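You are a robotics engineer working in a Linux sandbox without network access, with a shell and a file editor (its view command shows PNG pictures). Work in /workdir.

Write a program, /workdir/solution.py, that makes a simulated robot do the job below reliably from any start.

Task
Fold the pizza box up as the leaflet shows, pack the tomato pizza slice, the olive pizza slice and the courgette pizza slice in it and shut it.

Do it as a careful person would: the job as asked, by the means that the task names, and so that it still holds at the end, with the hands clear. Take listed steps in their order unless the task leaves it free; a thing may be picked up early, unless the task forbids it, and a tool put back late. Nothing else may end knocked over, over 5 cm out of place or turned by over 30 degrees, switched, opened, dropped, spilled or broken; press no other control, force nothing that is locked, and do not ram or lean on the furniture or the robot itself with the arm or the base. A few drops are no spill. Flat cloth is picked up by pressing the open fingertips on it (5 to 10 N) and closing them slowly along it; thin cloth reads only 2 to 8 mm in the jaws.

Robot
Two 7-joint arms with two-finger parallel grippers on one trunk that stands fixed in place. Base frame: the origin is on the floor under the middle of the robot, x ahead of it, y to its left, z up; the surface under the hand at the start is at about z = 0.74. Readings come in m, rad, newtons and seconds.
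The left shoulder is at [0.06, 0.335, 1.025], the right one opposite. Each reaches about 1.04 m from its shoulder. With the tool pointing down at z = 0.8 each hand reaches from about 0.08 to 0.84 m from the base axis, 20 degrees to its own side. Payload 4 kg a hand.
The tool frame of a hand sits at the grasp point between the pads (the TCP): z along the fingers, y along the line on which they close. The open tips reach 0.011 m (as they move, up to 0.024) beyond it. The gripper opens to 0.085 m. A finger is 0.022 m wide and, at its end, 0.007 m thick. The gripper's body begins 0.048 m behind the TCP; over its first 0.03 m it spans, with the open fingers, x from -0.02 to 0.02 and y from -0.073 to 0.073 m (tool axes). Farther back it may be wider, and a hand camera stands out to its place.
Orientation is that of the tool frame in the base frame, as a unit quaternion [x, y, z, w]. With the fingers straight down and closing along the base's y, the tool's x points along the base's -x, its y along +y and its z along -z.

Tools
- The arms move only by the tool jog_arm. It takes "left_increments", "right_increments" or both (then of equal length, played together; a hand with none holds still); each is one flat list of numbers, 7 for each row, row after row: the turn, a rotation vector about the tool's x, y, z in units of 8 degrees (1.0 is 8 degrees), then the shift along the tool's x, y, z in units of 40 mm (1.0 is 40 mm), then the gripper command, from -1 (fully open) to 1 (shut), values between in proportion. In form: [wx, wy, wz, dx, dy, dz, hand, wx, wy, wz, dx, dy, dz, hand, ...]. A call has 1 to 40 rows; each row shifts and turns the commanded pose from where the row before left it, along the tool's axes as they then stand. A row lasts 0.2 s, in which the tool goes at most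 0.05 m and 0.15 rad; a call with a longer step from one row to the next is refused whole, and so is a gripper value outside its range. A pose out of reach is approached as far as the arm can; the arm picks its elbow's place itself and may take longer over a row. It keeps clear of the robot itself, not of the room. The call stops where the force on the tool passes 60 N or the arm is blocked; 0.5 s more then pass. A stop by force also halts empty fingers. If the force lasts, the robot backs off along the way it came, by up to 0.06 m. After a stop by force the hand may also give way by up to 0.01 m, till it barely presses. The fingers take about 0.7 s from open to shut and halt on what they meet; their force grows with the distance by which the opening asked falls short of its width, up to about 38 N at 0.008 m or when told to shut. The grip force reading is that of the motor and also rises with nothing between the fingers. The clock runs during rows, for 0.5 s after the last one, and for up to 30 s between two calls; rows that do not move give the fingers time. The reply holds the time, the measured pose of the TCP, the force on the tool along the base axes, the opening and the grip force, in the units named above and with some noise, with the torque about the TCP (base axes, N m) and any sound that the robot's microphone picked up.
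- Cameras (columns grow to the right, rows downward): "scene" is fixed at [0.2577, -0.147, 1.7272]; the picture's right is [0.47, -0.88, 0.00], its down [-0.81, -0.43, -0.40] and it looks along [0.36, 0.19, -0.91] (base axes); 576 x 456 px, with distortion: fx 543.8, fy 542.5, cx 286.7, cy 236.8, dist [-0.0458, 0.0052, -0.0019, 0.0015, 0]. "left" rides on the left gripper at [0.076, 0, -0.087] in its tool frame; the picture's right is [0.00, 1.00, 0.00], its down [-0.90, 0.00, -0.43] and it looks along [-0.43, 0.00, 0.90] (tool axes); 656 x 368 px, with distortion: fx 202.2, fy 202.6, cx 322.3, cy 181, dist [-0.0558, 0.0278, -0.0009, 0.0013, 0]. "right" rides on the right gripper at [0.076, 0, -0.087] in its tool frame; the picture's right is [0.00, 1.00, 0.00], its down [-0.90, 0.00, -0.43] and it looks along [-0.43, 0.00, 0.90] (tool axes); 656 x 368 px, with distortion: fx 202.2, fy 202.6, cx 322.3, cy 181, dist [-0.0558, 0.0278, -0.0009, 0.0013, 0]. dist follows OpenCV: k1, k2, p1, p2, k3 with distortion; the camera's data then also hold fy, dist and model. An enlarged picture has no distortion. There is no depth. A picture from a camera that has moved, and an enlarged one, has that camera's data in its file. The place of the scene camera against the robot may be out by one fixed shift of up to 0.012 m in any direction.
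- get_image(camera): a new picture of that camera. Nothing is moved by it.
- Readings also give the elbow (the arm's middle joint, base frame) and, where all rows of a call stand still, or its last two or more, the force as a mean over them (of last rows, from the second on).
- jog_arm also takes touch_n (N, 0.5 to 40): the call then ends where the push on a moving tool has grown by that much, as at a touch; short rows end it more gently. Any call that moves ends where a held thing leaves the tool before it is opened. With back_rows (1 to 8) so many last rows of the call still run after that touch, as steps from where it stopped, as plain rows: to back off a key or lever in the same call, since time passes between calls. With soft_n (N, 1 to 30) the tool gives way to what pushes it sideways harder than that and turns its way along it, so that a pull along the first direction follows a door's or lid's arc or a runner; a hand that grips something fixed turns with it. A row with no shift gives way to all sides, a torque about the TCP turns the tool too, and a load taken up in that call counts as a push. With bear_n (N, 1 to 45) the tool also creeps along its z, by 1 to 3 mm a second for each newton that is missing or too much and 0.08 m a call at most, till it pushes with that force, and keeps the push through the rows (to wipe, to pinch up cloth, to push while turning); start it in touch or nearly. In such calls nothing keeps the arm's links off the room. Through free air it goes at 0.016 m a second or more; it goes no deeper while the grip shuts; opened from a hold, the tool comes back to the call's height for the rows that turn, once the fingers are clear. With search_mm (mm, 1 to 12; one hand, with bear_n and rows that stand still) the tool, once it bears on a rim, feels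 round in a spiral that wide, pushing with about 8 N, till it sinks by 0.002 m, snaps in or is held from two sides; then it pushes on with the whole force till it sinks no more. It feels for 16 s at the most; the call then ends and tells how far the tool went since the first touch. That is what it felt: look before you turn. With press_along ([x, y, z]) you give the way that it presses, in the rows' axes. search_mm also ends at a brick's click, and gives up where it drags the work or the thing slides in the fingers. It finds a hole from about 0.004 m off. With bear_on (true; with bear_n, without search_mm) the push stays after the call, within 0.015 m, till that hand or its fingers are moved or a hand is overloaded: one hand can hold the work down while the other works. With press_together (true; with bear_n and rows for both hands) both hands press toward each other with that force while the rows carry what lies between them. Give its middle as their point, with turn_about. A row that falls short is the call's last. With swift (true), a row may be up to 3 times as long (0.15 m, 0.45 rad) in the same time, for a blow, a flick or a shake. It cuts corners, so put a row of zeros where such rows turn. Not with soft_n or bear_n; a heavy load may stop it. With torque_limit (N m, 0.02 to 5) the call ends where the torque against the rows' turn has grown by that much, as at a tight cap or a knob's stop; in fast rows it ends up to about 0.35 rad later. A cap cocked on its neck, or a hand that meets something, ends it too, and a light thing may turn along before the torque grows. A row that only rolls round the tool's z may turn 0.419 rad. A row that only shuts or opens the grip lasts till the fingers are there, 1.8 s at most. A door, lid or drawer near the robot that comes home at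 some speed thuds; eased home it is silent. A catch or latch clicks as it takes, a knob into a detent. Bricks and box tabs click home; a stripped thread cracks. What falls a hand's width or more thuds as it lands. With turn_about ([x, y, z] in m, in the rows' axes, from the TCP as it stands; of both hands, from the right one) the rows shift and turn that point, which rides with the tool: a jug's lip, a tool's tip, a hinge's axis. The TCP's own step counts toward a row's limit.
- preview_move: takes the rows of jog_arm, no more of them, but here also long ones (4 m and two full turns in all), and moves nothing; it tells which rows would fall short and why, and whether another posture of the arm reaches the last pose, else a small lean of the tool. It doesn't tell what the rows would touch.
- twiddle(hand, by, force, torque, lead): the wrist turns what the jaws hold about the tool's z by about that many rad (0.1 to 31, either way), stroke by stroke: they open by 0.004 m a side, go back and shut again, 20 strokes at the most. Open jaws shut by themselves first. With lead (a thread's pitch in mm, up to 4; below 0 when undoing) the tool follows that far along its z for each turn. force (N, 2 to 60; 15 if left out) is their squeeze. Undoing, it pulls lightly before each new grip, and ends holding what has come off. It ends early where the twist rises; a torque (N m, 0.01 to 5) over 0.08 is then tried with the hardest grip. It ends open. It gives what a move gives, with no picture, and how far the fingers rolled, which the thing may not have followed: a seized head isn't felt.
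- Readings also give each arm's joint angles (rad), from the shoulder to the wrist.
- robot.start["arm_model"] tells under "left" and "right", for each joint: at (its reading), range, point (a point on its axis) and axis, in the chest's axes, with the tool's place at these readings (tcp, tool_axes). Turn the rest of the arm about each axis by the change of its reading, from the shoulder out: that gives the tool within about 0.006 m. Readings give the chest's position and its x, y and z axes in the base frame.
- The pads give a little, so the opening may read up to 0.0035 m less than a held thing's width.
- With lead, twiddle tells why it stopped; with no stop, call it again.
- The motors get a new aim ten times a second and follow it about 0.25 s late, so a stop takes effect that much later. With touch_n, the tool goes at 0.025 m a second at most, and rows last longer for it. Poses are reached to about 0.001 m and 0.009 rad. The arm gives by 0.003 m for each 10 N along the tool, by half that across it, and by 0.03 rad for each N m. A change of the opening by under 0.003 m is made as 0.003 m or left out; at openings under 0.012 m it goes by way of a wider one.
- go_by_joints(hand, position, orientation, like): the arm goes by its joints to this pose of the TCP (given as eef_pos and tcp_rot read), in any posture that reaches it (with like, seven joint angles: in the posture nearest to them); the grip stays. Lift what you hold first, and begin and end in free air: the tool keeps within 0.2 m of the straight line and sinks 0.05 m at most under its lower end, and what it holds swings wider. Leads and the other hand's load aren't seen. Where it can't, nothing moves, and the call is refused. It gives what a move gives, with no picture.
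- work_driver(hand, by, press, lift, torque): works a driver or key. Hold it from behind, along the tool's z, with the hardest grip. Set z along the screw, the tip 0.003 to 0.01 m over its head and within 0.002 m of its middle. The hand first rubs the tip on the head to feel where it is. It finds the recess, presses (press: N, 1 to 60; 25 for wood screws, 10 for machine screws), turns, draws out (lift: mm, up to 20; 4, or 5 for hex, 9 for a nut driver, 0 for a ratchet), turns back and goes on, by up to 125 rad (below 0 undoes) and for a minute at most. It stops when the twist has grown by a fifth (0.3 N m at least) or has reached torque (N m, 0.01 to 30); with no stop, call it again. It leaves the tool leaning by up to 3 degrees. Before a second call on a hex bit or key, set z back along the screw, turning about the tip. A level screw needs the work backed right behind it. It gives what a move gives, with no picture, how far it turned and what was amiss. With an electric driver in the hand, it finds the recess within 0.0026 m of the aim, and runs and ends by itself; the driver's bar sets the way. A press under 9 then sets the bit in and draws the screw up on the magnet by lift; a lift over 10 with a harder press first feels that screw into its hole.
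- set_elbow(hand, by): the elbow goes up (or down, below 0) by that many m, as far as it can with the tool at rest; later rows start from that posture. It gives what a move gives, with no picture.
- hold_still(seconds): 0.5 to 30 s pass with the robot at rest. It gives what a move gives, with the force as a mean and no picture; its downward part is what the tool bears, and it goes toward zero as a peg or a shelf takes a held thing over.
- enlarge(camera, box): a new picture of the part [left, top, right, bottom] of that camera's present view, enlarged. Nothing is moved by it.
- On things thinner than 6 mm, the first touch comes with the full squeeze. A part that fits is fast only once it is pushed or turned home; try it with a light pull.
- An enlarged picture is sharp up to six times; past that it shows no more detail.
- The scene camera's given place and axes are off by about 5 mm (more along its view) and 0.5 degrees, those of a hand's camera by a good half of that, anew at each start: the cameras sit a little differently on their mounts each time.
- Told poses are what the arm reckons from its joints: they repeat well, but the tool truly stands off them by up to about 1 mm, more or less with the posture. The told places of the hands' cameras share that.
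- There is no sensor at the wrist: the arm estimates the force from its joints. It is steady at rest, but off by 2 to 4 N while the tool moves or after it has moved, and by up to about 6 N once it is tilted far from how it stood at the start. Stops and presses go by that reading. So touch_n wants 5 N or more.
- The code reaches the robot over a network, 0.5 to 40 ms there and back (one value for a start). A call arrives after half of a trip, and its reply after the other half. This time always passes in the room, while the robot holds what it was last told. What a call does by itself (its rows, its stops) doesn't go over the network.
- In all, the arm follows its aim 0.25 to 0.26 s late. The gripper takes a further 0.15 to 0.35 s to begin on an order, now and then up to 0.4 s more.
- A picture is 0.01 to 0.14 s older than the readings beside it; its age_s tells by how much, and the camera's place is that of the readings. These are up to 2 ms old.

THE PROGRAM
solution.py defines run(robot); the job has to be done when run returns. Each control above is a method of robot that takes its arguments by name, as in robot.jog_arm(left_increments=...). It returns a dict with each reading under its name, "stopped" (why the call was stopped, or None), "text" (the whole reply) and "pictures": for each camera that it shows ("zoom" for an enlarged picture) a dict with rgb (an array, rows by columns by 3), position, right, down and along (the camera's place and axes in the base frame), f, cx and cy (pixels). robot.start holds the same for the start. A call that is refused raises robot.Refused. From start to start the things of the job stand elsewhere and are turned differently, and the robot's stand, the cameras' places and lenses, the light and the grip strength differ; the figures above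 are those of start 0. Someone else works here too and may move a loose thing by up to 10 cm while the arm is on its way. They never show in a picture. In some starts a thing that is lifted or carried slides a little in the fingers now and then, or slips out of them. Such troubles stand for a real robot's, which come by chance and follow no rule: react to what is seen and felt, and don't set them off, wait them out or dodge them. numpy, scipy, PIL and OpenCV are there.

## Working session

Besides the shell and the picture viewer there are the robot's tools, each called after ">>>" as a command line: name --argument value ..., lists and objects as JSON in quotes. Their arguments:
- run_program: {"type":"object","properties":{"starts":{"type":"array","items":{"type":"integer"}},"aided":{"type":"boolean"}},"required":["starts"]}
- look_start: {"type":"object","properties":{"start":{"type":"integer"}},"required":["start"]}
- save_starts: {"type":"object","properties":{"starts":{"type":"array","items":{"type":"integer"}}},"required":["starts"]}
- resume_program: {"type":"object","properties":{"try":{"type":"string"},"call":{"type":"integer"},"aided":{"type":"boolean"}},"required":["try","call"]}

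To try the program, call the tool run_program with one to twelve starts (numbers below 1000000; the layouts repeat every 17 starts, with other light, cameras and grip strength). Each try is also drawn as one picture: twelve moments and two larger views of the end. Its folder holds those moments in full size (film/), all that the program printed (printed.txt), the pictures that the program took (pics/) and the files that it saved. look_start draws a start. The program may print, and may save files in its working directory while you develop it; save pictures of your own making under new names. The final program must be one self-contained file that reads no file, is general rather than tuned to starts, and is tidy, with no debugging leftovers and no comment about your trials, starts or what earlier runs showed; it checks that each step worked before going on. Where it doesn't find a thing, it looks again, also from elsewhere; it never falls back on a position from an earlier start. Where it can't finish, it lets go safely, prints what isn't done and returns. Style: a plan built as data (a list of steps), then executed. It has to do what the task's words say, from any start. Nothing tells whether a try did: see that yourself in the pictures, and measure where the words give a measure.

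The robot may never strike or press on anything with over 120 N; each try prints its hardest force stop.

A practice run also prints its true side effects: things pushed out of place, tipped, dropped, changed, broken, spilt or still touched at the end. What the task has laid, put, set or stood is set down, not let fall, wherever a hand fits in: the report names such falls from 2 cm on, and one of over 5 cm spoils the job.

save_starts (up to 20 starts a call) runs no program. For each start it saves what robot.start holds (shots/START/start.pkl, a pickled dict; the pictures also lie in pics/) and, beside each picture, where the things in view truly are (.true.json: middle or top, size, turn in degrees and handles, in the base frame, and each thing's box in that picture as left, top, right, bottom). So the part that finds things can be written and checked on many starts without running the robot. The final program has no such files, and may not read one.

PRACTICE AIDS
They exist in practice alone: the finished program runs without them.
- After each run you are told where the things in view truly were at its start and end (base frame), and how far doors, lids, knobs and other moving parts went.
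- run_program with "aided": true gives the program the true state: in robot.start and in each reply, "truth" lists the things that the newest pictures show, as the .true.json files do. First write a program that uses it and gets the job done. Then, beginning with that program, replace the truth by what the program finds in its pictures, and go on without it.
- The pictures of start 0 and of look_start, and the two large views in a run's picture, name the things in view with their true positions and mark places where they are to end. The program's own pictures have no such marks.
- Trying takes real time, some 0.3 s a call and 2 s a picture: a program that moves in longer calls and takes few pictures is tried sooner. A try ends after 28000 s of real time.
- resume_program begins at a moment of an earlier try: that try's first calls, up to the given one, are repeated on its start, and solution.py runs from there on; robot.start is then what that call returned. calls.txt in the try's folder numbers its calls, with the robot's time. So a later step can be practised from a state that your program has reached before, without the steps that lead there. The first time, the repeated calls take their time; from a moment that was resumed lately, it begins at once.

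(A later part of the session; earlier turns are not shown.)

```bash
cd /workdir; cat src/c3_slices.py src/c4_eyes.py
```

```text
# ---------------------------------------------------------------- finding the slices

SAUCE_HALF = np.array([44.0, 20.5])
SAUCE_HEIGHT = 12
BOARD_HEIGHT = 12
# Places of the toppings, along and across a slice, from the middle of its sauce.
DISCS = [(-31, 6), (-1, -5), (28, -3)]
CHEESE = [(-19, 0), (-14, 2), (14, 3)]
OLIVES = [(-30, 10), (-15.5, -10), (-1, 9.5), (13.5, -2.5), (28, 0)]


class Slice(NamedTuple):
    """A slice as seen: its underside below the sauce's middle, its long axis, and how like each kind it is."""
    centre: np.ndarray
    yaw: float
    likeness: dict


def level_grid(centre, yaw, half, cell):
    """Points on a level rectangle, and their offsets along and across it."""
    along, across = (int(size / cell) for size in half)
    offsets = cell * np.dstack(np.mgrid[-along:along + 1, -across:across + 1])
    return centre + offsets @ turn(Z, yaw).T[:2], offsets


def redness(colours):
    """High on tomato sauce, even where it glares, and much the same on card, wood and table."""
    red, green, blue = np.moveaxis(np.log(colours + 12), -1, 0)
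    return red + blue - 2 * green


def match_sauce(view, centre, half, cell, yaws):
    """How well the sauce's red rectangle fits at each point round a centre, at which yaw, and the points."""
    points, _ = level_grid(centre, 0, (half, half), cell)
    colours, clear = view.sample(view.project(points))
    plain = np.median(redness(view.rgb[view.rgb[..., 1] > DARK][::15]))
    sauce = np.clip((redness(colours) - plain - 0.09) / 0.18, 0, 1) * (clear & (colours[..., 0] > DARK))
    _, offsets = level_grid(0, 0, (58, 58), cell)
    scores = []
    for yaw in yaws:
        outside = (np.abs(offsets @ turn(Z, yaw)[:2, :2]) - SAUCE_HALF).max(2)
        inner = np.clip(-outside / cell, 0, 1) * np.where(outside > -6, 1, 0.1)
        outer = np.clip(outside / cell, 0, 1) * (outside < 7)
        kernel = inner / inner.sum() - outer / outer.sum()
        scores.append(cv2.filter2D(np.float32(sauce), -1, kernel, borderType=cv2.BORDER_CONSTANT))
    return np.max(scores, 0), np.asarray(yaws)[np.argmax(scores, 0)], points


def floor_under(view, box, sauce, yaw):
    """The height of what a slice lies on: the box's base, the board or the table."""
    if over_base(box.from_world(sauce)):
        return CARD
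    points, offsets = level_grid(sauce - Z * SAUCE_HEIGHT, yaw, (40, 32), 2)
    colours, clear = view.sample(view.project(points))
    beside = view.cardness(colours)[(np.abs(offsets[..., 1]) > 26) & clear]
    return BOARD_HEIGHT if (beside > 0.6).sum() >= 0.4 * len(beside) else 0


def examine(view, box, sauce, yaw):
    """The slice whose sauce was roughly found at a point."""
    position, top = view.camera()[0], TABLE + floor_under(view, box, sauce, yaw) + SAUCE_HEIGHT
    sauce = position + (sauce - position) * (position[2] - top) / (position[2] - sauce[2])
    scores, yaws, points = match_sauce(view, sauce, 66, 1, yaw + arc(-7.5, 7.5, 1.5))
    best = np.unravel_index(scores.argmax(), scores.shape)
    sauce, yaw = points[best], yaws[best]

    def round_about(places, radius, way):
        """The logarithm of the mean colour on circles round some places on the slice."""
        offsets = np.array(places)[:, None] + radius * np.array(sincos(np.arange(0, 360, 30))).T
        return np.log(view.sample(view.project(sauce + offsets @ turn(Z, way).T[:2]))[0].mean((0, 1)))

    ways = (yaw, yaw + 180)
    olive = max(round_about(OLIVES, 8, way)[0] - round_about(OLIVES, 3.5, way)[0] for way in ways)
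    orange = min((round_about(DISCS, 4, way) - round_about(CHEESE, 2, way)) @ (1, -1, 0) for way in ways)
    return Slice(sauce - Z * SAUCE_HEIGHT, yaw, {'tomato': orange - olive, 'olive': olive, 'courgette': -orange - olive})


def find_slices(view, box):
    position, axes = view.camera()
    centre = np.r_[(position + axes[:, 2] * 60)[:2], TABLE + 20]
    scores, yaws, points = match_sauce(view, centre, 380, 2.5, range(0, 180, 6))
    slices = []
    while scores.max() > 0.35 and len(slices) < 3:
        best = np.unravel_index(scores.argmax(), scores.shape)
        piece = examine(view, box, points[best], yaws[best])
        if all(np.linalg.norm(piece.centre - other.centre) > 25 for other in slices):
            slices.append(piece)
        scores[(np.abs((points - points[best]) @ turn(Z, yaws[best]))[..., :2] < (80, 41)).all(2)] = 0
    return slices


def toppings(view, hand, drop, half):
    """The pattern on a level strip that runs along the top of a slice in the hand, or so far below it."""
    yaw = np.degrees(np.arctan2(hand.rot[1, 1], hand.rot[0, 1])) + 90
    points, _ = level_grid(hand.tip + Z * (8 - drop), yaw, half, 1)
    shade = np.log(view.sample(view.project(points))[0][..., 1])
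    return cv2.GaussianBlur(shade, (0, 0), 1) - cv2.GaussianBlur(shade, (0, 0), 6)
# ---------------------------------------------------------------- keeping track

class Eyes:
    """Keeps what is known of the box, the table and the slices in step with what the cameras show."""

    def __init__(self, robot, rig, box):
        self.robot, self.rig, self.box = robot, rig, box
        self.mounts = {hand: np.zeros(6) for hand in HANDS}
        self.table = None
        self.latest = []
        self.loose = []
        self.gripped = None

    def picture(self, camera):
        return self.robot.get_image(camera=camera)['pictures'][camera]

    def view(self, hand):
        other = self.rig.sensed('left' if hand == 'right' else 'right')
        return View(self.picture(hand), self.mounts[hand]).hide_hands(self.rig.sensed(hand).gap, other)

    def views(self):
        return [self.view(hand) for hand in HANDS]

    def adopt(self, box):
        self.box.origin, self.box.yaw = box.origin, box.yaw
        self.box.angle.update(box.angle | LOCKED if box.locked else box.angle)

    def find_blank(self):
        """Finds the blank roughly, anywhere on the table. Gives the hands' views."""
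        views = self.views()
        score, box = search_box(self.box, [*views, View(self.picture('scene'), np.zeros(6))], range(-60, 61, 3))
        if score < 0.2:
            raise Halt('the blank is not in view')
        self.adopt(box)
        return views

    def calibrate(self, far_views, views):
        """Fits the blank and the cameras' mounts to close views, and maps the table."""
        _, box = search_box(self.box, views, range(-30, 31, 3))
        box = refine(box, views, {}, (25, 18, 9, 4, 3, 2.5), list(self.mounts.values()))
        if min(share_seen(box, [view]) for view in views) < 0.6:
            for mount in self.mounts.values():
                mount[:] = 0
            raise Halt('the views of the blank do not agree')
        self.adopt(box)
        self.table = Table(box, views + far_views)
        self.loose = max((self.loose_in(view) for view in views + far_views), key=len)

    def look(self, bends=None):
        """Finds the box anew, and tells whether that has worked.

        `bends` names the panels that have been worked on, with the angles at which they should now rest.
        """
        bends, views = bends or {}, self.views()
        spreads = {PANELS[name].parent: 4 for name in bends if 'ear' in name} | dict.fromkeys(bends, 8)
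        seeds = [self.box.varied(angles=bends), self.box] if bends else [self.box]

        def best_of(*boxes):
            return max(boxes, key=lambda option: merit(option, views))

        def fitted(starts):
            return best_of(*[refine(start, views, free) for start in starts for free in [spreads, {}][not bends:]])

        box = fitted(seeds)
        if share_seen(box, views) < 0.62:
            box = best_of(box, fitted([search_about(seed, views) for seed in seeds]))
        if any(share_seen(box, views, name) < 0.6 for name in bends):
            box = best_of(box, refine(scan_angles(box, views, list(bends)), views, spreads, (4, 3, 2.5)))
        if share_seen(box, views) < 0.45:
            box = best_of(box, fitted([search_about(search_box(seed, views, range(-42, 43, 6))[1], views, ())
                                       for seed in seeds]))
        if share_seen(box, views) < 0.45 or support(box, views)[1].sum() < 80:
            return False
        self.adopt(box)
        self.latest = views
        return True

    def inside(self, piece):
        return over_base(self.box.from_world(piece.centre))

    def loose_in(self, view):
        """The slices that a view shows outside the box; those in it may seem to lie just beyond its walls."""
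        return [piece for piece in find_slices(view, self.box)
                if (np.abs(self.box.from_world(piece.centre)[:2]) > 105).any()]

    def packed(self):
        """The slices in the box, at the right hand's latest look at it."""
        return [piece for piece in find_slices(self.latest[1], self.box) if self.inside(piece)]

    def still_lies(self, centre, heading):
        """Whether the right hand, close above, sees a slice with a centre and a heading in the box frame."""
        sauce = self.box.to_world(centre) + Z * SAUCE_HEIGHT
        scores, _, points = match_sauce(self.view('right'), sauce, 76, 2, [self.box.yaw + 90 + heading])
        best = np.unravel_index(scores.argmax(), scores.shape)
        return scores[np.linalg.norm(points - sauce, axis=2) < 6].max() > max(0.3, 0.7 * scores[best])

    def note_grip(self):
        """Remembers how the slice between the right fingers looks."""
        self.gripped = toppings(self.view('right'), self.rig.sensed('right'), 0, (40, 14))

    def slip(self):
        """How far the slice has slid along the fingers since it was gripped."""
        view, hand, fits = self.view('right'), self.rig.sensed('right'), []
        for drop in (0, 6, 18, 26, 40, 60):
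            strip = toppings(view, hand, drop, (62, 20))
            _, score, _, (_, row) = cv2.minMaxLoc(cv2.matchTemplate(strip, self.gripped, cv2.TM_CCOEFF_NORMED))
            fits.append((score, drop, row - (len(strip) - len(self.gripped)) / 2))
        score, drop, slid = max(fits)
        if score < 0.5 or drop > 10:
            raise Halt('the slice has slipped in the fingers or out of them')
        return slid
```

```bash
cd /workdir; cat src/a_geom.py src/b_rig.py
```

```text
"""Folds a pizza box from its flat blank, packs three pizza slices in it and shuts it.

Lengths are in mm and angles in degrees, except joint angles. The box frame has its origin on the
table under the middle of the box's base, with y toward the lid, x across the box (from its near
side to its far side, as the robot sees it) and z up.
"""
from contextlib import suppress
from typing import Callable, NamedTuple

import cv2
import numpy as np
from scipy.spatial.transform import Rotation

X, Y, Z = np.eye(3)
TABLE = 740.0
MIDDLE = (550.0, 100.0)  # of the part of the table that both hands reach
HANDS = ('left', 'right')


class Halt(Exception):
    """The present step cannot go on as planned."""


# ---------------------------------------------------------------- geometry

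def turn(axis, angle):
    return cv2.Rodrigues(np.radians(angle) * np.asarray(axis, float))[0]


def sincos(angle):
    return np.sin(np.radians(angle)), np.cos(np.radians(angle))


def wrapped(angle, period=360):
    return (angle + period / 2) % period - period / 2


def arc(first, last, step):
    """Evenly spaced values from first to last, at most a step apart."""
    return np.linspace(first, last, int(np.ceil(abs(last - first) / step)) + 1)


# ---------------------------------------------------------------- the box

CARD = 3.0
SLICE_WIDTH = 42
SIDES = {'near': -1, 'far': 1}
ENDS = {'front': -1, 'back': 1}
LOCKED = {'front wall': 89.5, 'wall top': 93.5, 'inner wall': 86}  # the angles with the tabs in their slots


class Panel(NamedTuple):
    """A piece of the flat blank. It folds about a crease through `hinge`, square to `out`."""
    parent: str
    hinge: tuple
    out: tuple
    outline: list


def mirrored(half):
    return half + [(-x, y) for x, y in reversed(half)]


def cut_blank():
    panels = {
        'base': Panel('', (0, 0), (0, 1), mirrored([(91.5, -81.5), (91.5, 81.5)])),
        'front wall': Panel('base', (0, -81.5), (0, -1), mirrored([(93, -132.6), (93, -81.5)])),
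        'wall top': Panel('front wall', (0, -132.6), (0, -1), mirrored([(89, -139.3), (89, -132.6)])),
        'inner wall': Panel('wall top', (0, -139.3), (0, -1), mirrored([(86, -188), (89, -139.3)])),
        'back wall': Panel('base', (0, 81.5), (0, 1), mirrored([(92.5, 81.5), (92.5, 132.6)])),
        'lid': Panel('back wall', (0, 132.6), (0, 1), mirrored([(88, 132.6), (88, 285.5)])),
        'flap': Panel('lid', (0, 285.5), (0, 1), mirrored([(83, 285.5), (71, 329.5)])),
    }
    wall = [(91.5, -79), (143, -79), (143, 79), (91.5, 79)]
    ear = [(94.5, 78.2), (141, 78.2), (141, 117), (131, 137.5), (94.5, 137.5)]
    wing = [(87, 139.5), (96.5, 142.6), (105.2, 147.8), (117, 162), (130.2, 186), (130.2, 263.3), (87, 280)]
    for side, sx in SIDES.items():
        panels[f'{side} side'] = Panel('base', (sx * 91.5, 0), (sx, 0), [(sx * x, y) for x, y in wall])
        panels[f'{side} wing'] = Panel('lid', (sx * 87, 0), (sx, 0), [(sx * x, y) for x, y in wing])
        for end, sy in ENDS.items():
            panels[f'{side} {end} ear'] = Panel(f'{side} side', (0, sy * 78.2), (0, sy),
                                                [(sx * x, sy * y) for x, y in ear])
    return panels


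PANELS = cut_blank()


def over_base(point):
    """Whether a point in the box frame is within the box's walls."""
    return (np.abs(point[:2]) < 90).all()


class Box:
    """What is known of the box: where it lies and how far each panel is folded."""

    def __init__(self):
        self.origin = np.array([*MIDDLE, TABLE])
        self.yaw = 0.0
        self.angle = dict.fromkeys(PANELS, 0.0)

    @property
    def axes(self):
        return turn(Z, self.yaw)

    @property
    def locked(self):
        return self.angle['front wall'] >= 82 and self.angle['wall top'] >= 75

    def to_world(self, points):
        return np.asarray(points, float) @ self.axes.T + self.origin

    def from_world(self, points):
        return (np.asarray(points, float) - self.origin) @ self.axes

    def varied(self, shift=(0, 0), yaw=0.0, angles=None):
        other = Box()
        other.origin, other.yaw = self.origin + np.r_[shift, 0], self.yaw + yaw
        other.angle = {**self.angle, **(angles or {})}
        return other

    def frames(self):
        """The turns and the shifts that take each panel's points in the flat blank to the base frame."""
        frames = {'': (self.axes, self.origin)}
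        for name, panel in PANELS.items():
            rot, shift = frames[panel.parent]
            hinge = np.array([*panel.hinge, CARD / 2])
            folded = rot @ turn((panel.out[1], -panel.out[0], 0), self.angle[name])
            frames[name] = (folded, rot @ hinge + shift - folded @ hinge)
        return tuple(map(np.array, zip(*map(frames.get, PANELS))))

    def outlines(self):
        return [np.array([(x, y, CARD / 2) for x, y in panel.outline]) @ rot.T + shift
                for panel, rot, shift in zip(PANELS.values(), *self.frames())]


# ---------------------------------------------------------------- the hands

FULL_GAP = 85.0
PAD_HALF_WIDTH = 11.0
TIP_THICKNESS = 7.0
SHUT_FINGERS = np.array([(sx * PAD_HALF_WIDTH, sy * np.interp(up, [0, 10, 30, 50], [7, 13, 14, 30]), -up)
                         for up in range(0, 51, 2) for sx in (1, -1) for sy in (1, -1)])


class Pose(NamedTuple):
    """A place of the TCP, the tool's axes and the gripper's opening."""
    tcp: np.ndarray
    rot: np.ndarray
    gap: float = 0.0

    def moved(self, shift):
        return self._replace(tcp=self.tcp + shift)

    def raised(self, height):
        return self.moved(Z * height)

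    def backed(self, distance):
        return self.moved(-self.rot[:, 2] * distance)

    def opened(self, gap):
        return self._replace(gap=gap)

    @property
    def tip(self):
        return self.tcp + self.rot[:, 2] * finger_length(self.gap)


def tool(spin, lean_x=0, lean_y=0):
    """Fingers down, spun about z and then leaned. At spin 0 the camera is on the -x side."""
    return turn(X, lean_x) @ turn(Y, lean_y) @ turn(Z, spin) @ np.diag([-1.0, 1.0, -1.0])


def finger_length(gap):
    """How far the fingertips stand out beyond the TCP; the fingers swing on a linkage."""
    return np.sqrt(57.5 ** 2 - (gap / 2 - 5.7) ** 2) - 33


def tip_at(point, rot, gap=0.0):
    """The pose with the middle of the fingertips at a point."""
    return Pose(np.asarray(point, float) - rot[:, 2] * finger_length(gap), rot, gap)


def to_edge(rot, way):
    """From the middle of the fingertips to the one of their two narrow edges that faces a way."""
    return rot[:, 0] * PAD_HALF_WIDTH * np.sign(rot[:, 0] @ way)


def edge_at(point, rot, way, gap=0.0):
    """The pose with the fingertips' narrow edge that faces a way at a point."""
    return tip_at(np.asarray(point, float) - to_edge(rot, way), rot, gap)


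def pad_at(point, rot, way, gap):
    """The pose with the pad's tip of the finger that lies toward a way at a point."""
    return tip_at(np.asarray(point, float) - rot[:, 1] * gap / 2 * np.sign(rot[:, 1] @ way), rot, gap)


def resting_on(point, rot):
    """The pose in which the shut fingertips just touch a level surface, centred over a point of it."""
    return tip_at(np.asarray(point, float) - Z * (SHUT_FINGERS @ rot[2]).min(), rot)


# ---------------------------------------------------------------- moving the arms

class Arm:
    """Kinematics and stiffness of one arm, in the base frame."""

    JOINT_GIVE = np.diag([1.12, 1.1, 0.88, 1.07, 4.1, 3.1, 3.1])  # mrad for each N m
    WRIST_GIVE = 0.29  # mm for each N along the tool
    SWIVELS = (-1.3, -1.0, -0.75, -0.5, -0.25, 0.0)
    FREE_JOINTS = [0, 1, 3, 4, 5, 6]

    def __init__(self, start, hand):
        model = start['arm_model'][hand]
        chest, place = np.array(start['chest axes']).T, np.array(start['chest position'])
        self.home = np.array(model['at'])
        self.low, self.high = np.array(model['range']).T
        self.points = (np.array(model['point']) @ chest.T + place) * 1000
        self.axes = np.array(model['axis']) @ chest.T
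        self.axes /= np.linalg.norm(self.axes, axis=1, keepdims=True)
        self.tcp = (chest @ model['tcp'] + place) * 1000
        self.rot = chest @ np.array(model['tool_axes']).T
        self.shoulder = self.points[1]

    def forward(self, joints):
        """The TCP, the tool's axes, and a point and the direction of each joint's axis."""
        rot, shift, points, axes = np.eye(3), np.zeros(3), [], []
        for point, axis, change in zip(self.points, self.axes, np.degrees(joints - self.home)):
            points.append(rot @ point + shift)
            axes.append(rot @ axis)
            rot = rot @ turn(axis, change)
            shift = points[-1] - rot @ point
        return rot @ self.tcp + shift, rot @ self.rot, np.array(points), np.array(axes)

    def inverse(self, joints, pose):
        """Joint angles for a pose, found from the given ones with the elbow's swivel kept; or None."""
        joints = joints.copy()
        for _ in range(25):
            tcp, rot, points, axes = self.forward(joints)
            error = np.r_[pose.tcp - tcp, 300 * cv2.Rodrigues(pose.rot @ rot.T)[0].ravel()]
            if np.linalg.norm(error) < 0.5:
                return joints
            jac = np.vstack([np.cross(axes, tcp - points).T, 300 * axes.T])[:, self.FREE_JOINTS]
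            change = np.linalg.solve(jac.T @ jac + 60 * np.eye(6), jac.T @ error)
            joints[self.FREE_JOINTS] += change * min(1, 0.4 / np.abs(change).max())
        return None

    def follow(self, swivel, poses):
        """The joint angles at a run of poses, with the elbow up and the wrist not flipped; or None."""
        joints = self.home.copy()
        joints[2] = swivel
        _, rot, _, axes = self.forward(joints)
        spin = rot.T @ poses[0].rot
        joints[6] += np.arctan2(spin[1, 0] - spin[0, 1], spin[0, 0] + spin[1, 1]) * (axes[6] @ rot[:, 2])
        path = []
        for pose in poses:
            joints = self.inverse(joints, pose)
            if joints is None:
                return None
            if not path:
                joints[6] = wrapped(joints[6], 2 * np.pi)
            path.append(joints)

    def posture(self, poses):
        """How much joint travel the best posture leaves at all the poses, and that posture at the first."""
        best = (-np.inf, None)
        for swivel in self.SWIVELS:
            path = self.follow(swivel, poses)
            if path is not None:
                room = min((path - self.low).min(), (self.high - path).min(), path[:, 5].min(), 0.5)
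                score = room - 0.1 * abs(swivel + 0.6)
                if score > best[0]:
                    best = (score, path[0])
        return best

    def give(self, joints):
        """The matrix that turns a force on the fingertips (N) into the shift of the TCP."""
        tcp, rot, points, axes = self.forward(joints)
        at_tcp = np.cross(axes, tcp - points).T / 1000
        at_tip = np.cross(axes, tcp + rot[:, 2] * finger_length(0) - points).T / 1000
        return at_tcp @ self.JOINT_GIVE @ at_tip.T + self.WRIST_GIVE * np.outer(rot[:, 2], rot[:, 2])


class Hold(NamedTuple):
    """A hand that pins the box down: the spot (box frame), and its aim and give (base frame)."""
    hand: str
    spot: tuple
    aim: Pose
    give: np.ndarray


class Rig:
    """Moves the hands through poses that are given in the box frame."""

    MOST_GIVE = 28.0  # a hand that lags its aim by much more counts as blocked

    def __init__(self, robot, box):
        self.robot, self.box, self.reading = robot, box, robot.start
        self.arms = {hand: Arm(robot.start, hand) for hand in HANDS}
        self.aim = {hand: self.sensed(hand) for hand in HANDS}
        self.hold = None
        self.clicks = 0

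    def to_world(self, pose):
        return Pose(self.box.to_world(pose.tcp), self.box.axes @ pose.rot, pose.gap)

    def from_world(self, pose):
        return Pose(self.box.from_world(pose.tcp), self.box.axes.T @ pose.rot, pose.gap)

    def sensed(self, hand):
        """The measured pose in the base frame."""
        return Pose(np.array(self.reading[f'{hand}_eef_pos']) * 1000,
                    Rotation.from_quat(self.reading[f'{hand}_tcp_rot']).as_matrix(),
                    float(np.clip(self.reading[f'{hand}_opening'] * 1000, 0, FULL_GAP)))

    def pose(self, hand):
        return self.from_world(self.sensed(hand))

    def aimed(self, hand):
        return self.from_world(self.aim[hand])

    def lag(self, hand):
        """How far the hand is pushed off its aim."""
        return self.pose(hand).tcp - self.aimed(hand).tcp

    def squeeze(self, hand):
        return self.reading[f'{hand}_finger_force']

    def felt_slip(self):
        """Whether the last move was stopped because a held thing seemed to leave the fingers."""
        return 'left the tool' in str(self.reading['stopped'])

    def give(self, hand):
        give = self.arms[hand].give(np.array(self.reading[f'{hand}_joint angles']))
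        return self.box.axes.T @ give @ self.box.axes

    def lean_for(self, hand, point):
        """The lean toward its shoulder that a hand needs to reach a point with some travel to spare."""
        distance = np.linalg.norm((self.box.to_world(point) - self.arms[hand].shoulder)[:2])
        return float(np.degrees(np.arcsin(np.clip((distance - 700) / 324, 0, 0.5))))

    def call(self, control, **arguments):
        try:
            self.reading = getattr(self.robot, control)(**arguments)
        except self.robot.Refused as refusal:
            self.resync()
            raise Halt(f'{control} was refused: {refusal}') from None
        self.clicks += str(self.reading.get('heard')).count('click')
        if self.reading['stopped']:
            self.resync()
            raise Halt(f'the arm stopped: {self.reading["stopped"]}')

    def resync(self):
        """After a stop, the robot aims at where its hands are."""
        self.aim = {hand: self.sensed(hand).opened(self.aim[hand].gap) for hand in HANDS}
        self.hold = None

    def offset(self, hand, pose):
        """The shift (base frame) and the turn (tool frame, rad) from a hand's aim to a pose."""
        aim = self.aim[hand]
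        return pose.tcp - aim.tcp, Rotation.from_matrix(aim.rot.T @ pose.rot).as_rotvec()

    def rows(self, hand, pose, count):
        shift, spin = (part / count for part in self.offset(hand, pose))
        rot, rows = self.aim[hand].rot, []
        for _ in range(count):
            rows.append([*np.degrees(spin) / 8, *rot.T @ shift / 40, 1 - 2 * pose.gap / FULL_GAP])
            rot = rot @ cv2.Rodrigues(spin)[0]
        self.aim[hand] = pose
        return rows

    def play(self, ways, step=35, swing=0.14, brace=None, **options):
        """Moves each hand through its list of poses, in step with the other.

        A row goes at most `step` and turns at most `swing` (rad). With `brace`, the holding hand
        gets ready, as the move goes on, to bear that sideways force without creeping.
        """
        rows = {hand: [] for hand in ways}
        for index in range(max(map(len, ways.values()))):
            poses = {hand: self.to_world(way[min(index, len(way) - 1)]) for hand, way in ways.items()}
            sizes = [np.linalg.norm(self.offset(hand, pose), axis=1) / (step, swing) for hand, pose in poses.items()]
            count = max(1, int(np.ceil(np.max(sizes))))
            for hand, pose in poses.items():
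                rows[hand] += self.rows(hand, pose, count)
        total = len(next(iter(rows.values())))
        if brace is not None:
            hand, _, aim, give = self.hold
            rows[hand] = self.rows(hand, aim.moved(-give @ self.box.axes @ brace), total)
        for way in rows.values():
            way.append([0] * 6 + way[-1][6:])
        for first in range(0, total + 1, 40):
            increments = {f'{hand}_increments': np.ravel(way[first:first + 40]).tolist() for hand, way in rows.items()}
            self.call('jog_arm', **increments, **options)
        for hand in ways:
            if np.linalg.norm(self.lag(hand)) > 8 and np.linalg.norm(self.reading[f'{hand}_ft_force']) < 4:
                self.aim[hand] = self.sensed(hand).opened(self.aim[hand].gap)
                raise Halt(f'the {hand} arm fell short')

    def move(self, hand, *poses, **options):
        self.play({hand: poses}, **options)

    def grip(self, hand, gap):
        self.move(hand, self.aimed(hand).opened(gap))

    def wait(self, seconds):
        self.call('hold_still', seconds=seconds)

    def within_reach(self, hand, pose):
        """A pose from which to look, drawn in toward the shoulder if the arm would have to stretch for it."""
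        out = (pose.tcp - self.box.from_world(self.arms[hand].shoulder)) * (1, 1, 0)
        return pose.moved(-out * max(0, 1 - 660 / np.linalg.norm(out)))

    def posture(self, hand, poses):
        return self.arms[hand].posture([self.to_world(pose) for pose in poses])

    def approach(self, hand, pose, *later):
        """Goes through free air to a pose, in a posture that also suits the later poses."""
        _, joints = self.posture(hand, (pose, *later))
        if joints is None:
            raise Halt(f'the work is out of the {hand} arm\'s reach')
        goal = self.to_world(pose)
        self.call('go_by_joints', hand=hand, position=list(goal.tcp / 1000),
                  orientation=list(Rotation.from_matrix(goal.rot).as_quat()), like=list(joints))
        self.aim[hand] = goal.opened(self.aim[hand].gap)
        if abs(self.aim[hand].gap - pose.gap) > 1:
            self.grip(hand, pose.gap)

    def pressed(self, hand, pose, force):
        """The aim at which a hand that touches at a pose presses straight down with a force."""
        sink = self.give(hand)[:, 2]
        return pose.moved(-sink * min(force, self.MOST_GIVE / np.linalg.norm(sink)))

    def pin(self, hand, spot, rot, force):
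        """Pins the box down at a spot, from a pose above it."""
        touch = resting_on(spot, rot)
        self.move(hand, touch.raised(12), touch.raised(1))
        self.move(hand, self.pressed(hand, touch, force), step=6)
        give = self.box.axes @ self.give(hand) @ self.box.axes.T
        self.hold = Hold(hand, spot, self.aim[hand], give)

    def lift_off(self, hand, height):
        """Eases a pressing hand's force off where it stands, then lifts it."""
        rest = self.aimed(hand)._replace(tcp=self.pose(hand).tcp)
        self.move(hand, rest.raised(4), step=8)
        self.move(hand, rest.raised(height))
        if self.hold and self.hold.hand == hand:
            self.hold = None

    def let_go(self):
        """Draws both hands back along their fingers and up, clear of everything on the table."""
        for hand in HANDS:
            for _ in range(2):
                pose = self.pose(hand)._replace(gap=self.aim[hand].gap)
                if pose.tip[2] >= 95:
                    break
                try:
                    if self.squeeze(hand) > 0.6 and self.sensed(hand).gap > 3:
                        pose = pose.opened(min(self.sensed(hand).gap + 14, FULL_GAP))
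                        self.move(hand, pose)
                    back = pose.backed(min((110 - pose.tip[2]) / -pose.rot[2, 2], 200))
                    self.move(hand, back, step=20)
                except Halt:
                    continue
        self.hold = None
```

```bash
cd /workdir; sed -n 1,400p src/d_steps.py
```

```text
# ---------------------------------------------------------------- ways of handling card

SLICE_LEAN = 10
OVER_BOX = tip_at((0, -60, 150), tool(270, SLICE_LEAN), 60)
OVER_LID = tip_at((-20, 280, 250), tool(180))


class Job:
    """The robot, what it knows, and how often it has tried the present step."""

    def __init__(self, robot):
        self.box = Box()
        self.rig = Rig(robot, self.box)
        self.eyes = Eyes(robot, self.rig, self.box)
        self.attempt = 0

    def look_from(self, hand, pose):
        self.rig.approach(hand, self.rig.within_reach(hand, pose))

    def confirm_place(self):
        """Looks again on the way to the box, which someone may have moved."""
        before = self.box.origin.copy()
        if not self.eyes.look() or np.linalg.norm(self.box.origin - before) > 20:
            raise Halt('the box is not where it was')

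    def recover(self, bends):
        """Lets go, and looks for the box from above and then from higher up."""
        self.rig.let_go()
        for left, right in ((OVER_LID, OVER_BOX), (OVER_LID.moved((0, -80, 80)), OVER_BOX.moved((0, -40, 90)))):
            for hand, pose in zip(HANDS, (left, right)):
                with suppress(Halt):
                    self.look_from(hand, pose)
            if self.eyes.look(bends):
                return


class Crease(NamedTuple):
    """A panel as a hand works on it: a point under its hinge, its way out, its length, the tool's axes."""
    foot: np.ndarray
    out: np.ndarray
    length: float
    rot: np.ndarray

    def beside(self, reach, height):
        """The fingers' leading edge so far out from the hinge and so high."""
        return edge_at(self.foot + self.out * reach + Z * height, self.rot, -self.out)

    def under(self, angle):
        """The fingers' flank bears the panel's edge at an angle."""
        sin, cos = sincos(angle)
        return self.beside(self.length * cos - 2, max(3, self.length * sin - 16))

    def against(self, angle):
        """The fingers' leading edge lies on the panel's outer face at an angle."""
        sin, cos = sincos(angle)
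        radius = self.length - 11
        return self.beside(radius * cos + CARD / 2 * sin, radius * sin + CARD / 2 * (1 - cos))

    def angle_at(self, pose):
        """The inverse of `against`."""
        edge = pose.tip + to_edge(pose.rot, -self.out) - self.foot
        return np.degrees(np.arctan2(edge[2] - CARD / 2, edge @ self.out) + CARD / 2 / (self.length - 11))


def stand_by(job, hand, pose, *later):
    """Takes a hand, off the box if it pins it, to where its work begins."""
    if job.rig.hold and job.rig.hold.hand == hand:
        job.rig.lift_off(hand, 100)
    job.rig.approach(hand, pose, *later)


def hold_down(job, hand, spot, rot, force):
    hold = job.rig.hold
    if hold and (hold.hand, hold.spot) == (hand, spot):
        return
    touch = resting_on(spot, rot)
    stand_by(job, hand, touch.raised(100), touch)
    job.confirm_place()
    job.rig.pin(hand, spot, rot, force)
    job.confirm_place()


def lift_edge(rig, hand, crease, peak=50, thrust=0):
    """Raises a flat panel by friction on its edge, so far that its crease keeps it off the table.

    A fingertip cannot get below card that lies flat. So one finger of the open hand raises the edge
    a little, and the hand then rocks over to the other finger, which by now reaches lower.
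    """
    out, length, gap = crease.out, crease.length, 30
    across = np.cross(Z, out)

    def stance(reach, height, yaw, roll=0.0, lean=0.0):
        rot = turn(across, -lean) @ turn(out, roll) @ turn(Z, yaw) @ crease.rot
        side = rot[:, 1] * np.sign(rot[:, 1] @ across) * (gap / 2 + TIP_THICKNESS)
        point = crease.foot + out * (reach + abs(side @ out)) + Z * (height - side[2])
        return edge_at(point, rot, -out, gap)

    def pushing(angle, force, yaw=-5.0):
        sin, cos = sincos(angle)
        airborne, force = min(angle / 3, 1), force + np.interp(angle, [10, 18], [0, max(thrust - force, 0)])
        load = force * (out * cos + Z * sin) + 3 * airborne * (out * sin - Z * cos) + 8 * (1 - airborne) * Z
        lean = np.interp(angle, [25, 55], [0, 20]) if thrust else 0
        return stance(length * cos, length * sin, yaw, 0.7 * min(angle, 8), lean).moved(-give @ load)

    for force in (11, 14, 17):
        rig.move(hand, stance(length + 8, 70, 5), stance(length + 8, 8, 5))
        give, brace = rig.give(hand), out * (6 - force)
        rig.move(hand, stance(length + 8, -2, 5), pushing(0, force, 5), step=5, brace=brace)
        rig.move(hand, *[pushing(angle, force, 5) for angle in (0, 1, 2, 4, 6, 8)],
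                 *[pushing(8, force, yaw) for yaw in (2.5, 0, -2.5, -5)],
                 *[pushing(angle, force) for angle in (10, 12, 14, 16, 18, *arc(20, peak, 3))],
                 brace=out * (6 - max(force, thrust)) * 0.8)
        lifted = np.linalg.norm(rig.lag(hand)) > 2.5
        rig.move(hand, *[stance(length * cos + 2, max(length * sin - 12, 8), -5, 5.6)
                         for sin, cos in map(sincos, arc(peak - 10, 20, 12))],
                 stance(length + 6, 12, -5), crease.beside(length + 8, 12), step=6, brace=0 * Z)
        if lifted:
            return
    raise Halt('the edge slips off the fingers')


def fold_over(job, hand, name, crease, peak, dwell):
    """Folds a panel past its place, to `peak`, and holds it there, since card springs back."""
    rig, start = job.rig, job.box.angle[name]
    if start < 14:
        lift_edge(rig, hand, crease)
        start = 20
    else:
        rig.move(hand, crease.beside(crease.length + 6, 70))
    start = min(start, 70)
    aim = peak + 5
    rig.move(hand, crease.under(start).moved(crease.out * 10), *map(crease.under, arc(start, 80, 10)), step=8)
    rig.move(hand, *map(crease.against, arc(80, aim, 12)), step=12)
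    short = peak - crease.angle_at(rig.pose(hand))
    if short > 1:
        aim += min(short * 1.2, 10)
        rig.move(hand, crease.against(aim), step=4)
    if dwell:
        rig.wait(dwell)
    rig.move(hand, *map(crease.against, arc(aim, 72, 12)), crease.beside(crease.length + 5, 24), step=12)
    rig.move(hand, crease.beside(crease.length + 5, 100))


def flank_at(point, normal, rot, low, top):
    """The shut fingers, their lowest point at height `low`, touch an upright face that ends at `top`."""
    fingers = SHUT_FINGERS @ rot.T
    height = low - fingers[:, 2].min()
    within = fingers[fingers[:, 2] + height <= top]
    return tip_at(point + Z * height - normal * (within @ normal).min(), rot)


# ---------------------------------------------------------------- the steps

def survey(job):
    """Finds the blank and the free table round it, and learns how the hands' cameras sit."""
    far_views, views = job.eyes.find_blank(), []
    for left, right in ((tip_at((-14, 80, 200), tool(180), FULL_GAP), tip_at((0, -170, 200), tool(0), FULL_GAP)),
                        (tip_at((0, 220, 170), tool(270), FULL_GAP), tip_at((0, -60, 190), tool(270, 20), FULL_GAP))):
        job.look_from('left', left)
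        job.look_from('right', right)
        views += job.eyes.views()
    job.eyes.calibrate(far_views, views)


def slide_box(job):
    """Presses a fingertip of each hand on the card and slides it to where it is best worked on."""
    rig, box = job.rig, job.box
    touch = {'left': resting_on((0, 255, CARD), tool(270, -5)),
             'right': resting_on((0, -163 if box.angle['near side'] < 10 else 0, CARD), tool(270, 20))}
    for hand in HANDS:
        stand_by(job, hand, touch[hand].raised(110), touch[hand])
    job.confirm_place()
    origin, yaw, _ = job.eyes.table.best_place(box)
    rig.play({hand: [pose.raised(12), pose.raised(1)] for hand, pose in touch.items()})
    press = {hand: rig.pressed(hand, pose, 9) for hand, pose in touch.items()}
    rig.play({hand: [pose] for hand, pose in press.items()}, step=3)

    def carried(pose, part):
        rot = turn(Z, wrapped(yaw - box.yaw) * part)
        return Pose(rot @ pose.tcp + box.from_world(origin) * part, rot @ pose.rot)

    parts = arc(0, 1, 1 / 14)[1:]
    rig.play({hand: [carried(pose, part) for part in parts] for hand, pose in press.items()}, step=15)
    box.origin, box.yaw = origin, yaw
    rig.play({hand: [pose.raised(8), pose.raised(130)] for hand, pose in touch.items()}, step=20)


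BASE_BY_RIGHT = ('right', (0, -25, CARD), tool(270, 45), 22)
BASE_BY_LEFT = ('left', (0, 45, CARD), tool(90, -40), 32)
WALL_BY_RIGHT = ('right', (-91.5, -25, 53), tool(90, 38), 22)
OVER_BACK_WALL = tip_at((15, 130, 150), tool(0))
OVER_FRONT_WALL = tip_at((0, -170, 150), tool(0, 10))
OVER_FLAP = tip_at((10, 340, 150), tool(0))


def fold_side(job, side):
    sx = SIDES[side]
    lean = job.rig.lean_for('left', (sx * 165, 5, 0))
    crease = Crease(np.array([sx * 91.5, 5, 0]), sx * X, 51.5, tool(0, 0, -lean))
    above = crease.beside(45, 110)
    stand_by(job, 'left', OVER_BACK_WALL, crease.beside(60, 0), crease.against(150))
    hold_down(job, *BASE_BY_RIGHT)
    job.rig.move('left', above.moved(Y * 100), above)
    fold_over(job, 'left', f'{side} side', crease, 154 + 5 * job.attempt, 7)
    job.rig.move('left', above.moved(Y * 100), OVER_BACK_WALL)


def take_stations(job, end, *later):
    """One hand pins the base and the other, which is returned with its pose, waits over one end."""
    hand, station, hold = (('left', OVER_BACK_WALL, BASE_BY_RIGHT) if end == 'back'
                           else ('right', OVER_FRONT_WALL, BASE_BY_LEFT))
    stand_by(job, hand, station, *later)
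    hold_down(job, *hold)
    return hand, station


def front_corner_tool(side):
    return tool(0, 12, -22 if side == 'far' else 0)


def fold_ear(job, side, end):
    """Sweeps an ear round until it nearly lies on its side wall; it springs back to square."""
    sx, sy = SIDES[side], ENDS[end]
    rot = tool(0) if end == 'back' else front_corner_tool(side)

    def against(angle, gap=0):
        sin, cos = sincos(angle)
        along, normal = np.array([-sx * sin, sy * cos, 0]), np.array([sx * cos, sy * sin, 0])
        point = np.array([sx * 91.5, sy * 78.2, 0]) + along * np.interp(angle, [100, 150], [36, 46])
        return flank_at(point + normal * (CARD / 2 + gap), normal, rot, np.interp(angle, [100, 150], [28, 12]), 51)

    start = min(job.box.angle[f'{side} {end} ear'] - 20, 60)
    start, peak = (-48 if start < 0 else start), 170 + 4 * job.attempt
    hand, station = take_stations(job, end, against(start, 6), against(peak))
    job.rig.move(hand, against(start, 6).raised(70), against(start, 6))
    job.rig.move(hand, *map(against, arc(start, 120, 15)), step=12)
    job.rig.move(hand, *map(against, (135, 150, 160, peak)), step=8)
    if job.attempt:
        job.rig.wait(3)
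    job.rig.move(hand, *map(against, arc(160, 72, 15)), against(72, 4).raised(20), step=12)
    job.rig.move(hand, against(72, 4).raised(70), station)


def true_side(job, side):
    """Nudges a side wall upright, as its ears push it outward; friction in its crease keeps it there."""
    sx, rot = SIDES[side], front_corner_tool(side)
    facing = sx * (1 if job.box.angle[f'{side} side'] < 90 else -1)
    depth = 2.5 + 1.5 * job.attempt if facing == sx else job.attempt

    def at(clearance):
        point = np.array([sx * 91.5 + facing * (CARD / 2 + clearance), -45, 0])
        return flank_at(point, facing * X, rot, 36, 52)

    hand, station = take_stations(job, 'front', at(15), at(0))
    job.rig.move(hand, at(15).raised(60), at(15))
    job.rig.move(hand, at(-depth), step=5)
    job.rig.move(hand, at(12), at(12).raised(20), step=10)
    job.rig.move(hand, at(12).raised(60), station)


def crease_inner_wall(job):
    """Breaks in the inner wall's crease, so that it and not its close neighbour gives when the wall is rolled."""
    inner = Crease(np.array([0, -139.3, 0]), -Y, 48.7, tool(270))
    station = inner.beside(70, 130)
    stand_by(job, 'right', station, inner.beside(58, 0), inner.beside(20, 40)._replace(rot=tool(270, -20)))
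    hold_down(job, *BASE_BY_LEFT)
    lift_edge(job.rig, 'right', inner, 62, 19)
    job.rig.move('right', inner.beside(70, 50), station)


def tabs_clicked(job):
    return job.rig.clicks >= 2


def lock_front(job):
    """Rolls the inner wall over the ears, and presses its tabs into their slots."""
    rig = job.rig

    def rolling(y, z, lean):
        return edge_at((-30, y, z + 1.8), tool(270, lean, -15), -Y)

    def roll(*path, **options):
        rig.move('right', *[rolling(*point) for point in path], swing=0.05, **options)

    ridge = resting_on((62, -77, 55), tool(180, 0, 4))
    pinch = tip_at((-30, -78.2, 14), tool(0, 0, -15), 0)
    stand_by(job, 'right', rolling(-215, 110, 20), rolling(-48, 71, 20), rolling(-80, 0, -2), pinch)
    hold_down(job, *BASE_BY_LEFT)
    roll((-220, 40, 20), (-215, 6, 20), step=20)
    roll((-182, 6, 20), *[(-102 - 70 * sincos(angle)[1], 70 * sincos(angle)[0] - 7, 20) for angle in arc(18, 108, 15)],
         step=6)
    roll((-65, 62, 20), (-52, 61, 20), (-50, 52, 20), (-52, 40, 20), (-57, 32, 20), step=4)
    roll((-63, 26, 10), (-69, 22, 0), (-73, 20, 0), (-79, 16, -2), step=4, brace=-7 * Y)
    roll((-80, 0, -2), (-80, -11, -2), step=4)

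    stand_by(job, 'left', ridge.moved((0, 80, 70)), ridge)
    rig.move('left', ridge.raised(35), ridge.raised(10))
    rig.move('left', rig.pressed('left', ridge, 32), step=3)
    roll((-72, 5, 0), (-50, 25, 0), step=6)
    rig.move('right', rolling(-50, 25, 0).backed(70), pinch.opened(40).backed(80))
    rig.move('right', pinch.opened(40), step=15)
    for _ in range(3):
        rig.grip('right', 0)
        rig.move('left', rig.pressed('left', ridge, 12), step=4)
        rig.play({'left': [rig.pressed('left', ridge.raised(-1), 40)], 'right': [pinch]}, step=4)
        rig.move('right', rig.pressed('right', pinch.raised(-8), 35), step=3)
        rig.move('right', rig.pose('right').opened(0), step=6)
        rig.move('right', rig.pose('right').opened(40))
        rig.move('right', pinch.opened(40))
        if tabs_clicked(job):
            break
    rig.move('right', pinch.opened(40).backed(90), OVER_FRONT_WALL)
    rig.lift_off('left', 70)
    rig.move('left', tip_at((0, 100, 160), tool(180)))


def hold_lid(job, side):
    x, heading, lean = (35, -25, 48) if side == 'near' else (-10, -35, 45)
    hold_down(job, 'right', (x, 215, CARD), turn(Z, heading) @ tool(270, lean), 24)


def fold_wing(job, side):
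    sx = SIDES[side]
    spin = 0 if side == 'near' else 180
    lean = job.rig.lean_for('left', (sx * 150, 222, 0))
    crease = Crease(np.array([sx * 87, 222, 0]), sx * X, 43.4, tool(spin, 0, -lean))
    above, station = crease.beside(40, 110), tip_at(OVER_FLAP.tip, tool(spin))
    stand_by(job, 'left', station, crease.beside(52, 0), crease.against(150))
    hold_lid(job, side)
    job.rig.move('left', above.moved(Y * 100), above)
    fold_over(job, 'left', f'{side} wing', crease, 157 + 5 * job.attempt, 7)
    job.rig.move('left', above.moved(Y * 100), station)


def fold_flap(job):
    """Folds the flap just past square. Left springy, it grips the front wall and keeps the lid shut."""
    crease = Crease(np.array([-10, 285.5, 0]), Y, 44, tool(270))
    stand_by(job, 'left', crease.beside(50, 130), crease.beside(52, 0), crease.against(110))
    hold_lid(job, 'far')
    fold_over(job, 'left', 'flap', crease, 106 + 10 * job.attempt, 0)
    job.rig.move('left', crease.beside(50, 150))


def behind_lid(x, y, z, lean):
    return edge_at((x, y, z), tool(270, -lean), -Y)


def on_lid(x, wall, lid, radius):
    """The left fingers touch the lid's outer face, at given angles of the back wall and the lid."""
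    sin_wall, cos_wall = sincos(wall)
    sin, cos = sincos(wall + lid)
    return behind_lid(x, 81.5 + 51.1 * cos_wall + radius * cos + CARD / 2 * sin,
                      CARD / 2 + 51.1 * sin_wall + radius * sin - CARD / 2 * cos, np.clip(120 - wall - lid, 15, 55))


BEHIND_LID = behind_lid(-55, 370, 130, 25)


def lift_lid(job):
    """Hooks the lid up by its slanting flap, so that the fingers can get under it."""
    sin, cos = sincos(job.box.angle['flap'])
    reach = 152.9 + (17.5 * cos + CARD / 2) / sin

    def hooked(angle):
        sin, cos = sincos(angle)
        return behind_lid(-55, 132.6 + reach * cos - 19 * sin, CARD / 2 + reach * sin + 19 * cos,
                          np.interp(angle, [0, 10], [42, 55]))

    peak = 55 + 6 * job.attempt
    stand_by(job, 'left', BEHIND_LID, hooked(0), hooked(peak))
    hold_down(job, *WALL_BY_RIGHT)
    job.rig.move('left', behind_lid(-55, 350, 45, 42), behind_lid(-55, 340, 18, 42), hooked(0).moved((0, 4, -2)),
                 *map(hooked, (2, 4, 6, 8, *arc(10, peak, 5))), step=15)
    job.rig.move('left', *map(hooked, arc(peak, 25, 10)), behind_lid(-55, 335, 80, 55), step=15)
    job.rig.move('left', BEHIND_LID, OVER_LID)


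def raise_back(job):
    """Pushes the lid close to its hinge, so that the back wall folds up against its ears."""
    rig = job.rig
    stand_by(job, 'left', BEHIND_LID, behind_lid(-55, 270, 24, 48), on_lid(-55, 0, 55, 48), on_lid(-55, 90, 32, 48))
    hold_down(job, *WALL_BY_RIGHT)
    rig.move('left', behind_lid(-55, 340, 60, 45), behind_lid(-55, 325, 24, 48))
    rig.move('left', behind_lid(-55, 270, 24, 48), behind_lid(-55, 262, 45, 55),
             *[on_lid(-55, 0, lid, 135) for lid in (25, 30, 40, 50, 55)], on_lid(-55, 0, 55, 48), step=15)
    rig.move('left', *[on_lid(-55, wall, np.interp(wall, [0, 30], [55, 32]), 48)
                       for wall in (5, 10, 15, *arc(20, 90, 10))], step=12)
    rig.wait(7)
    rig.move('left', *[on_lid(-55, wall, lid, 48) for wall, lid in ((80, 30), (70, 25), (55, 20), (45, 15), (38, 10))],
             step=12)
    rig.move('left', rig.aimed('left').backed(130), BEHIND_LID, OVER_LID)
    stand_by(job, 'right', OVER_BOX)


SLOTS = {'tomato': 39, 'olive': -39, 'courgette': 0}
SEARCH_PLACES = [(560, -200), (700, -200), (480, -330), (640, -400), (420, -100)]
GRIP_LEANS = [(SLICE_LEAN, 0), (20, 0), (30, 0), (20, 10), (20, -10)]  # more lean gives more reach


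class Grip(NamedTuple):
```

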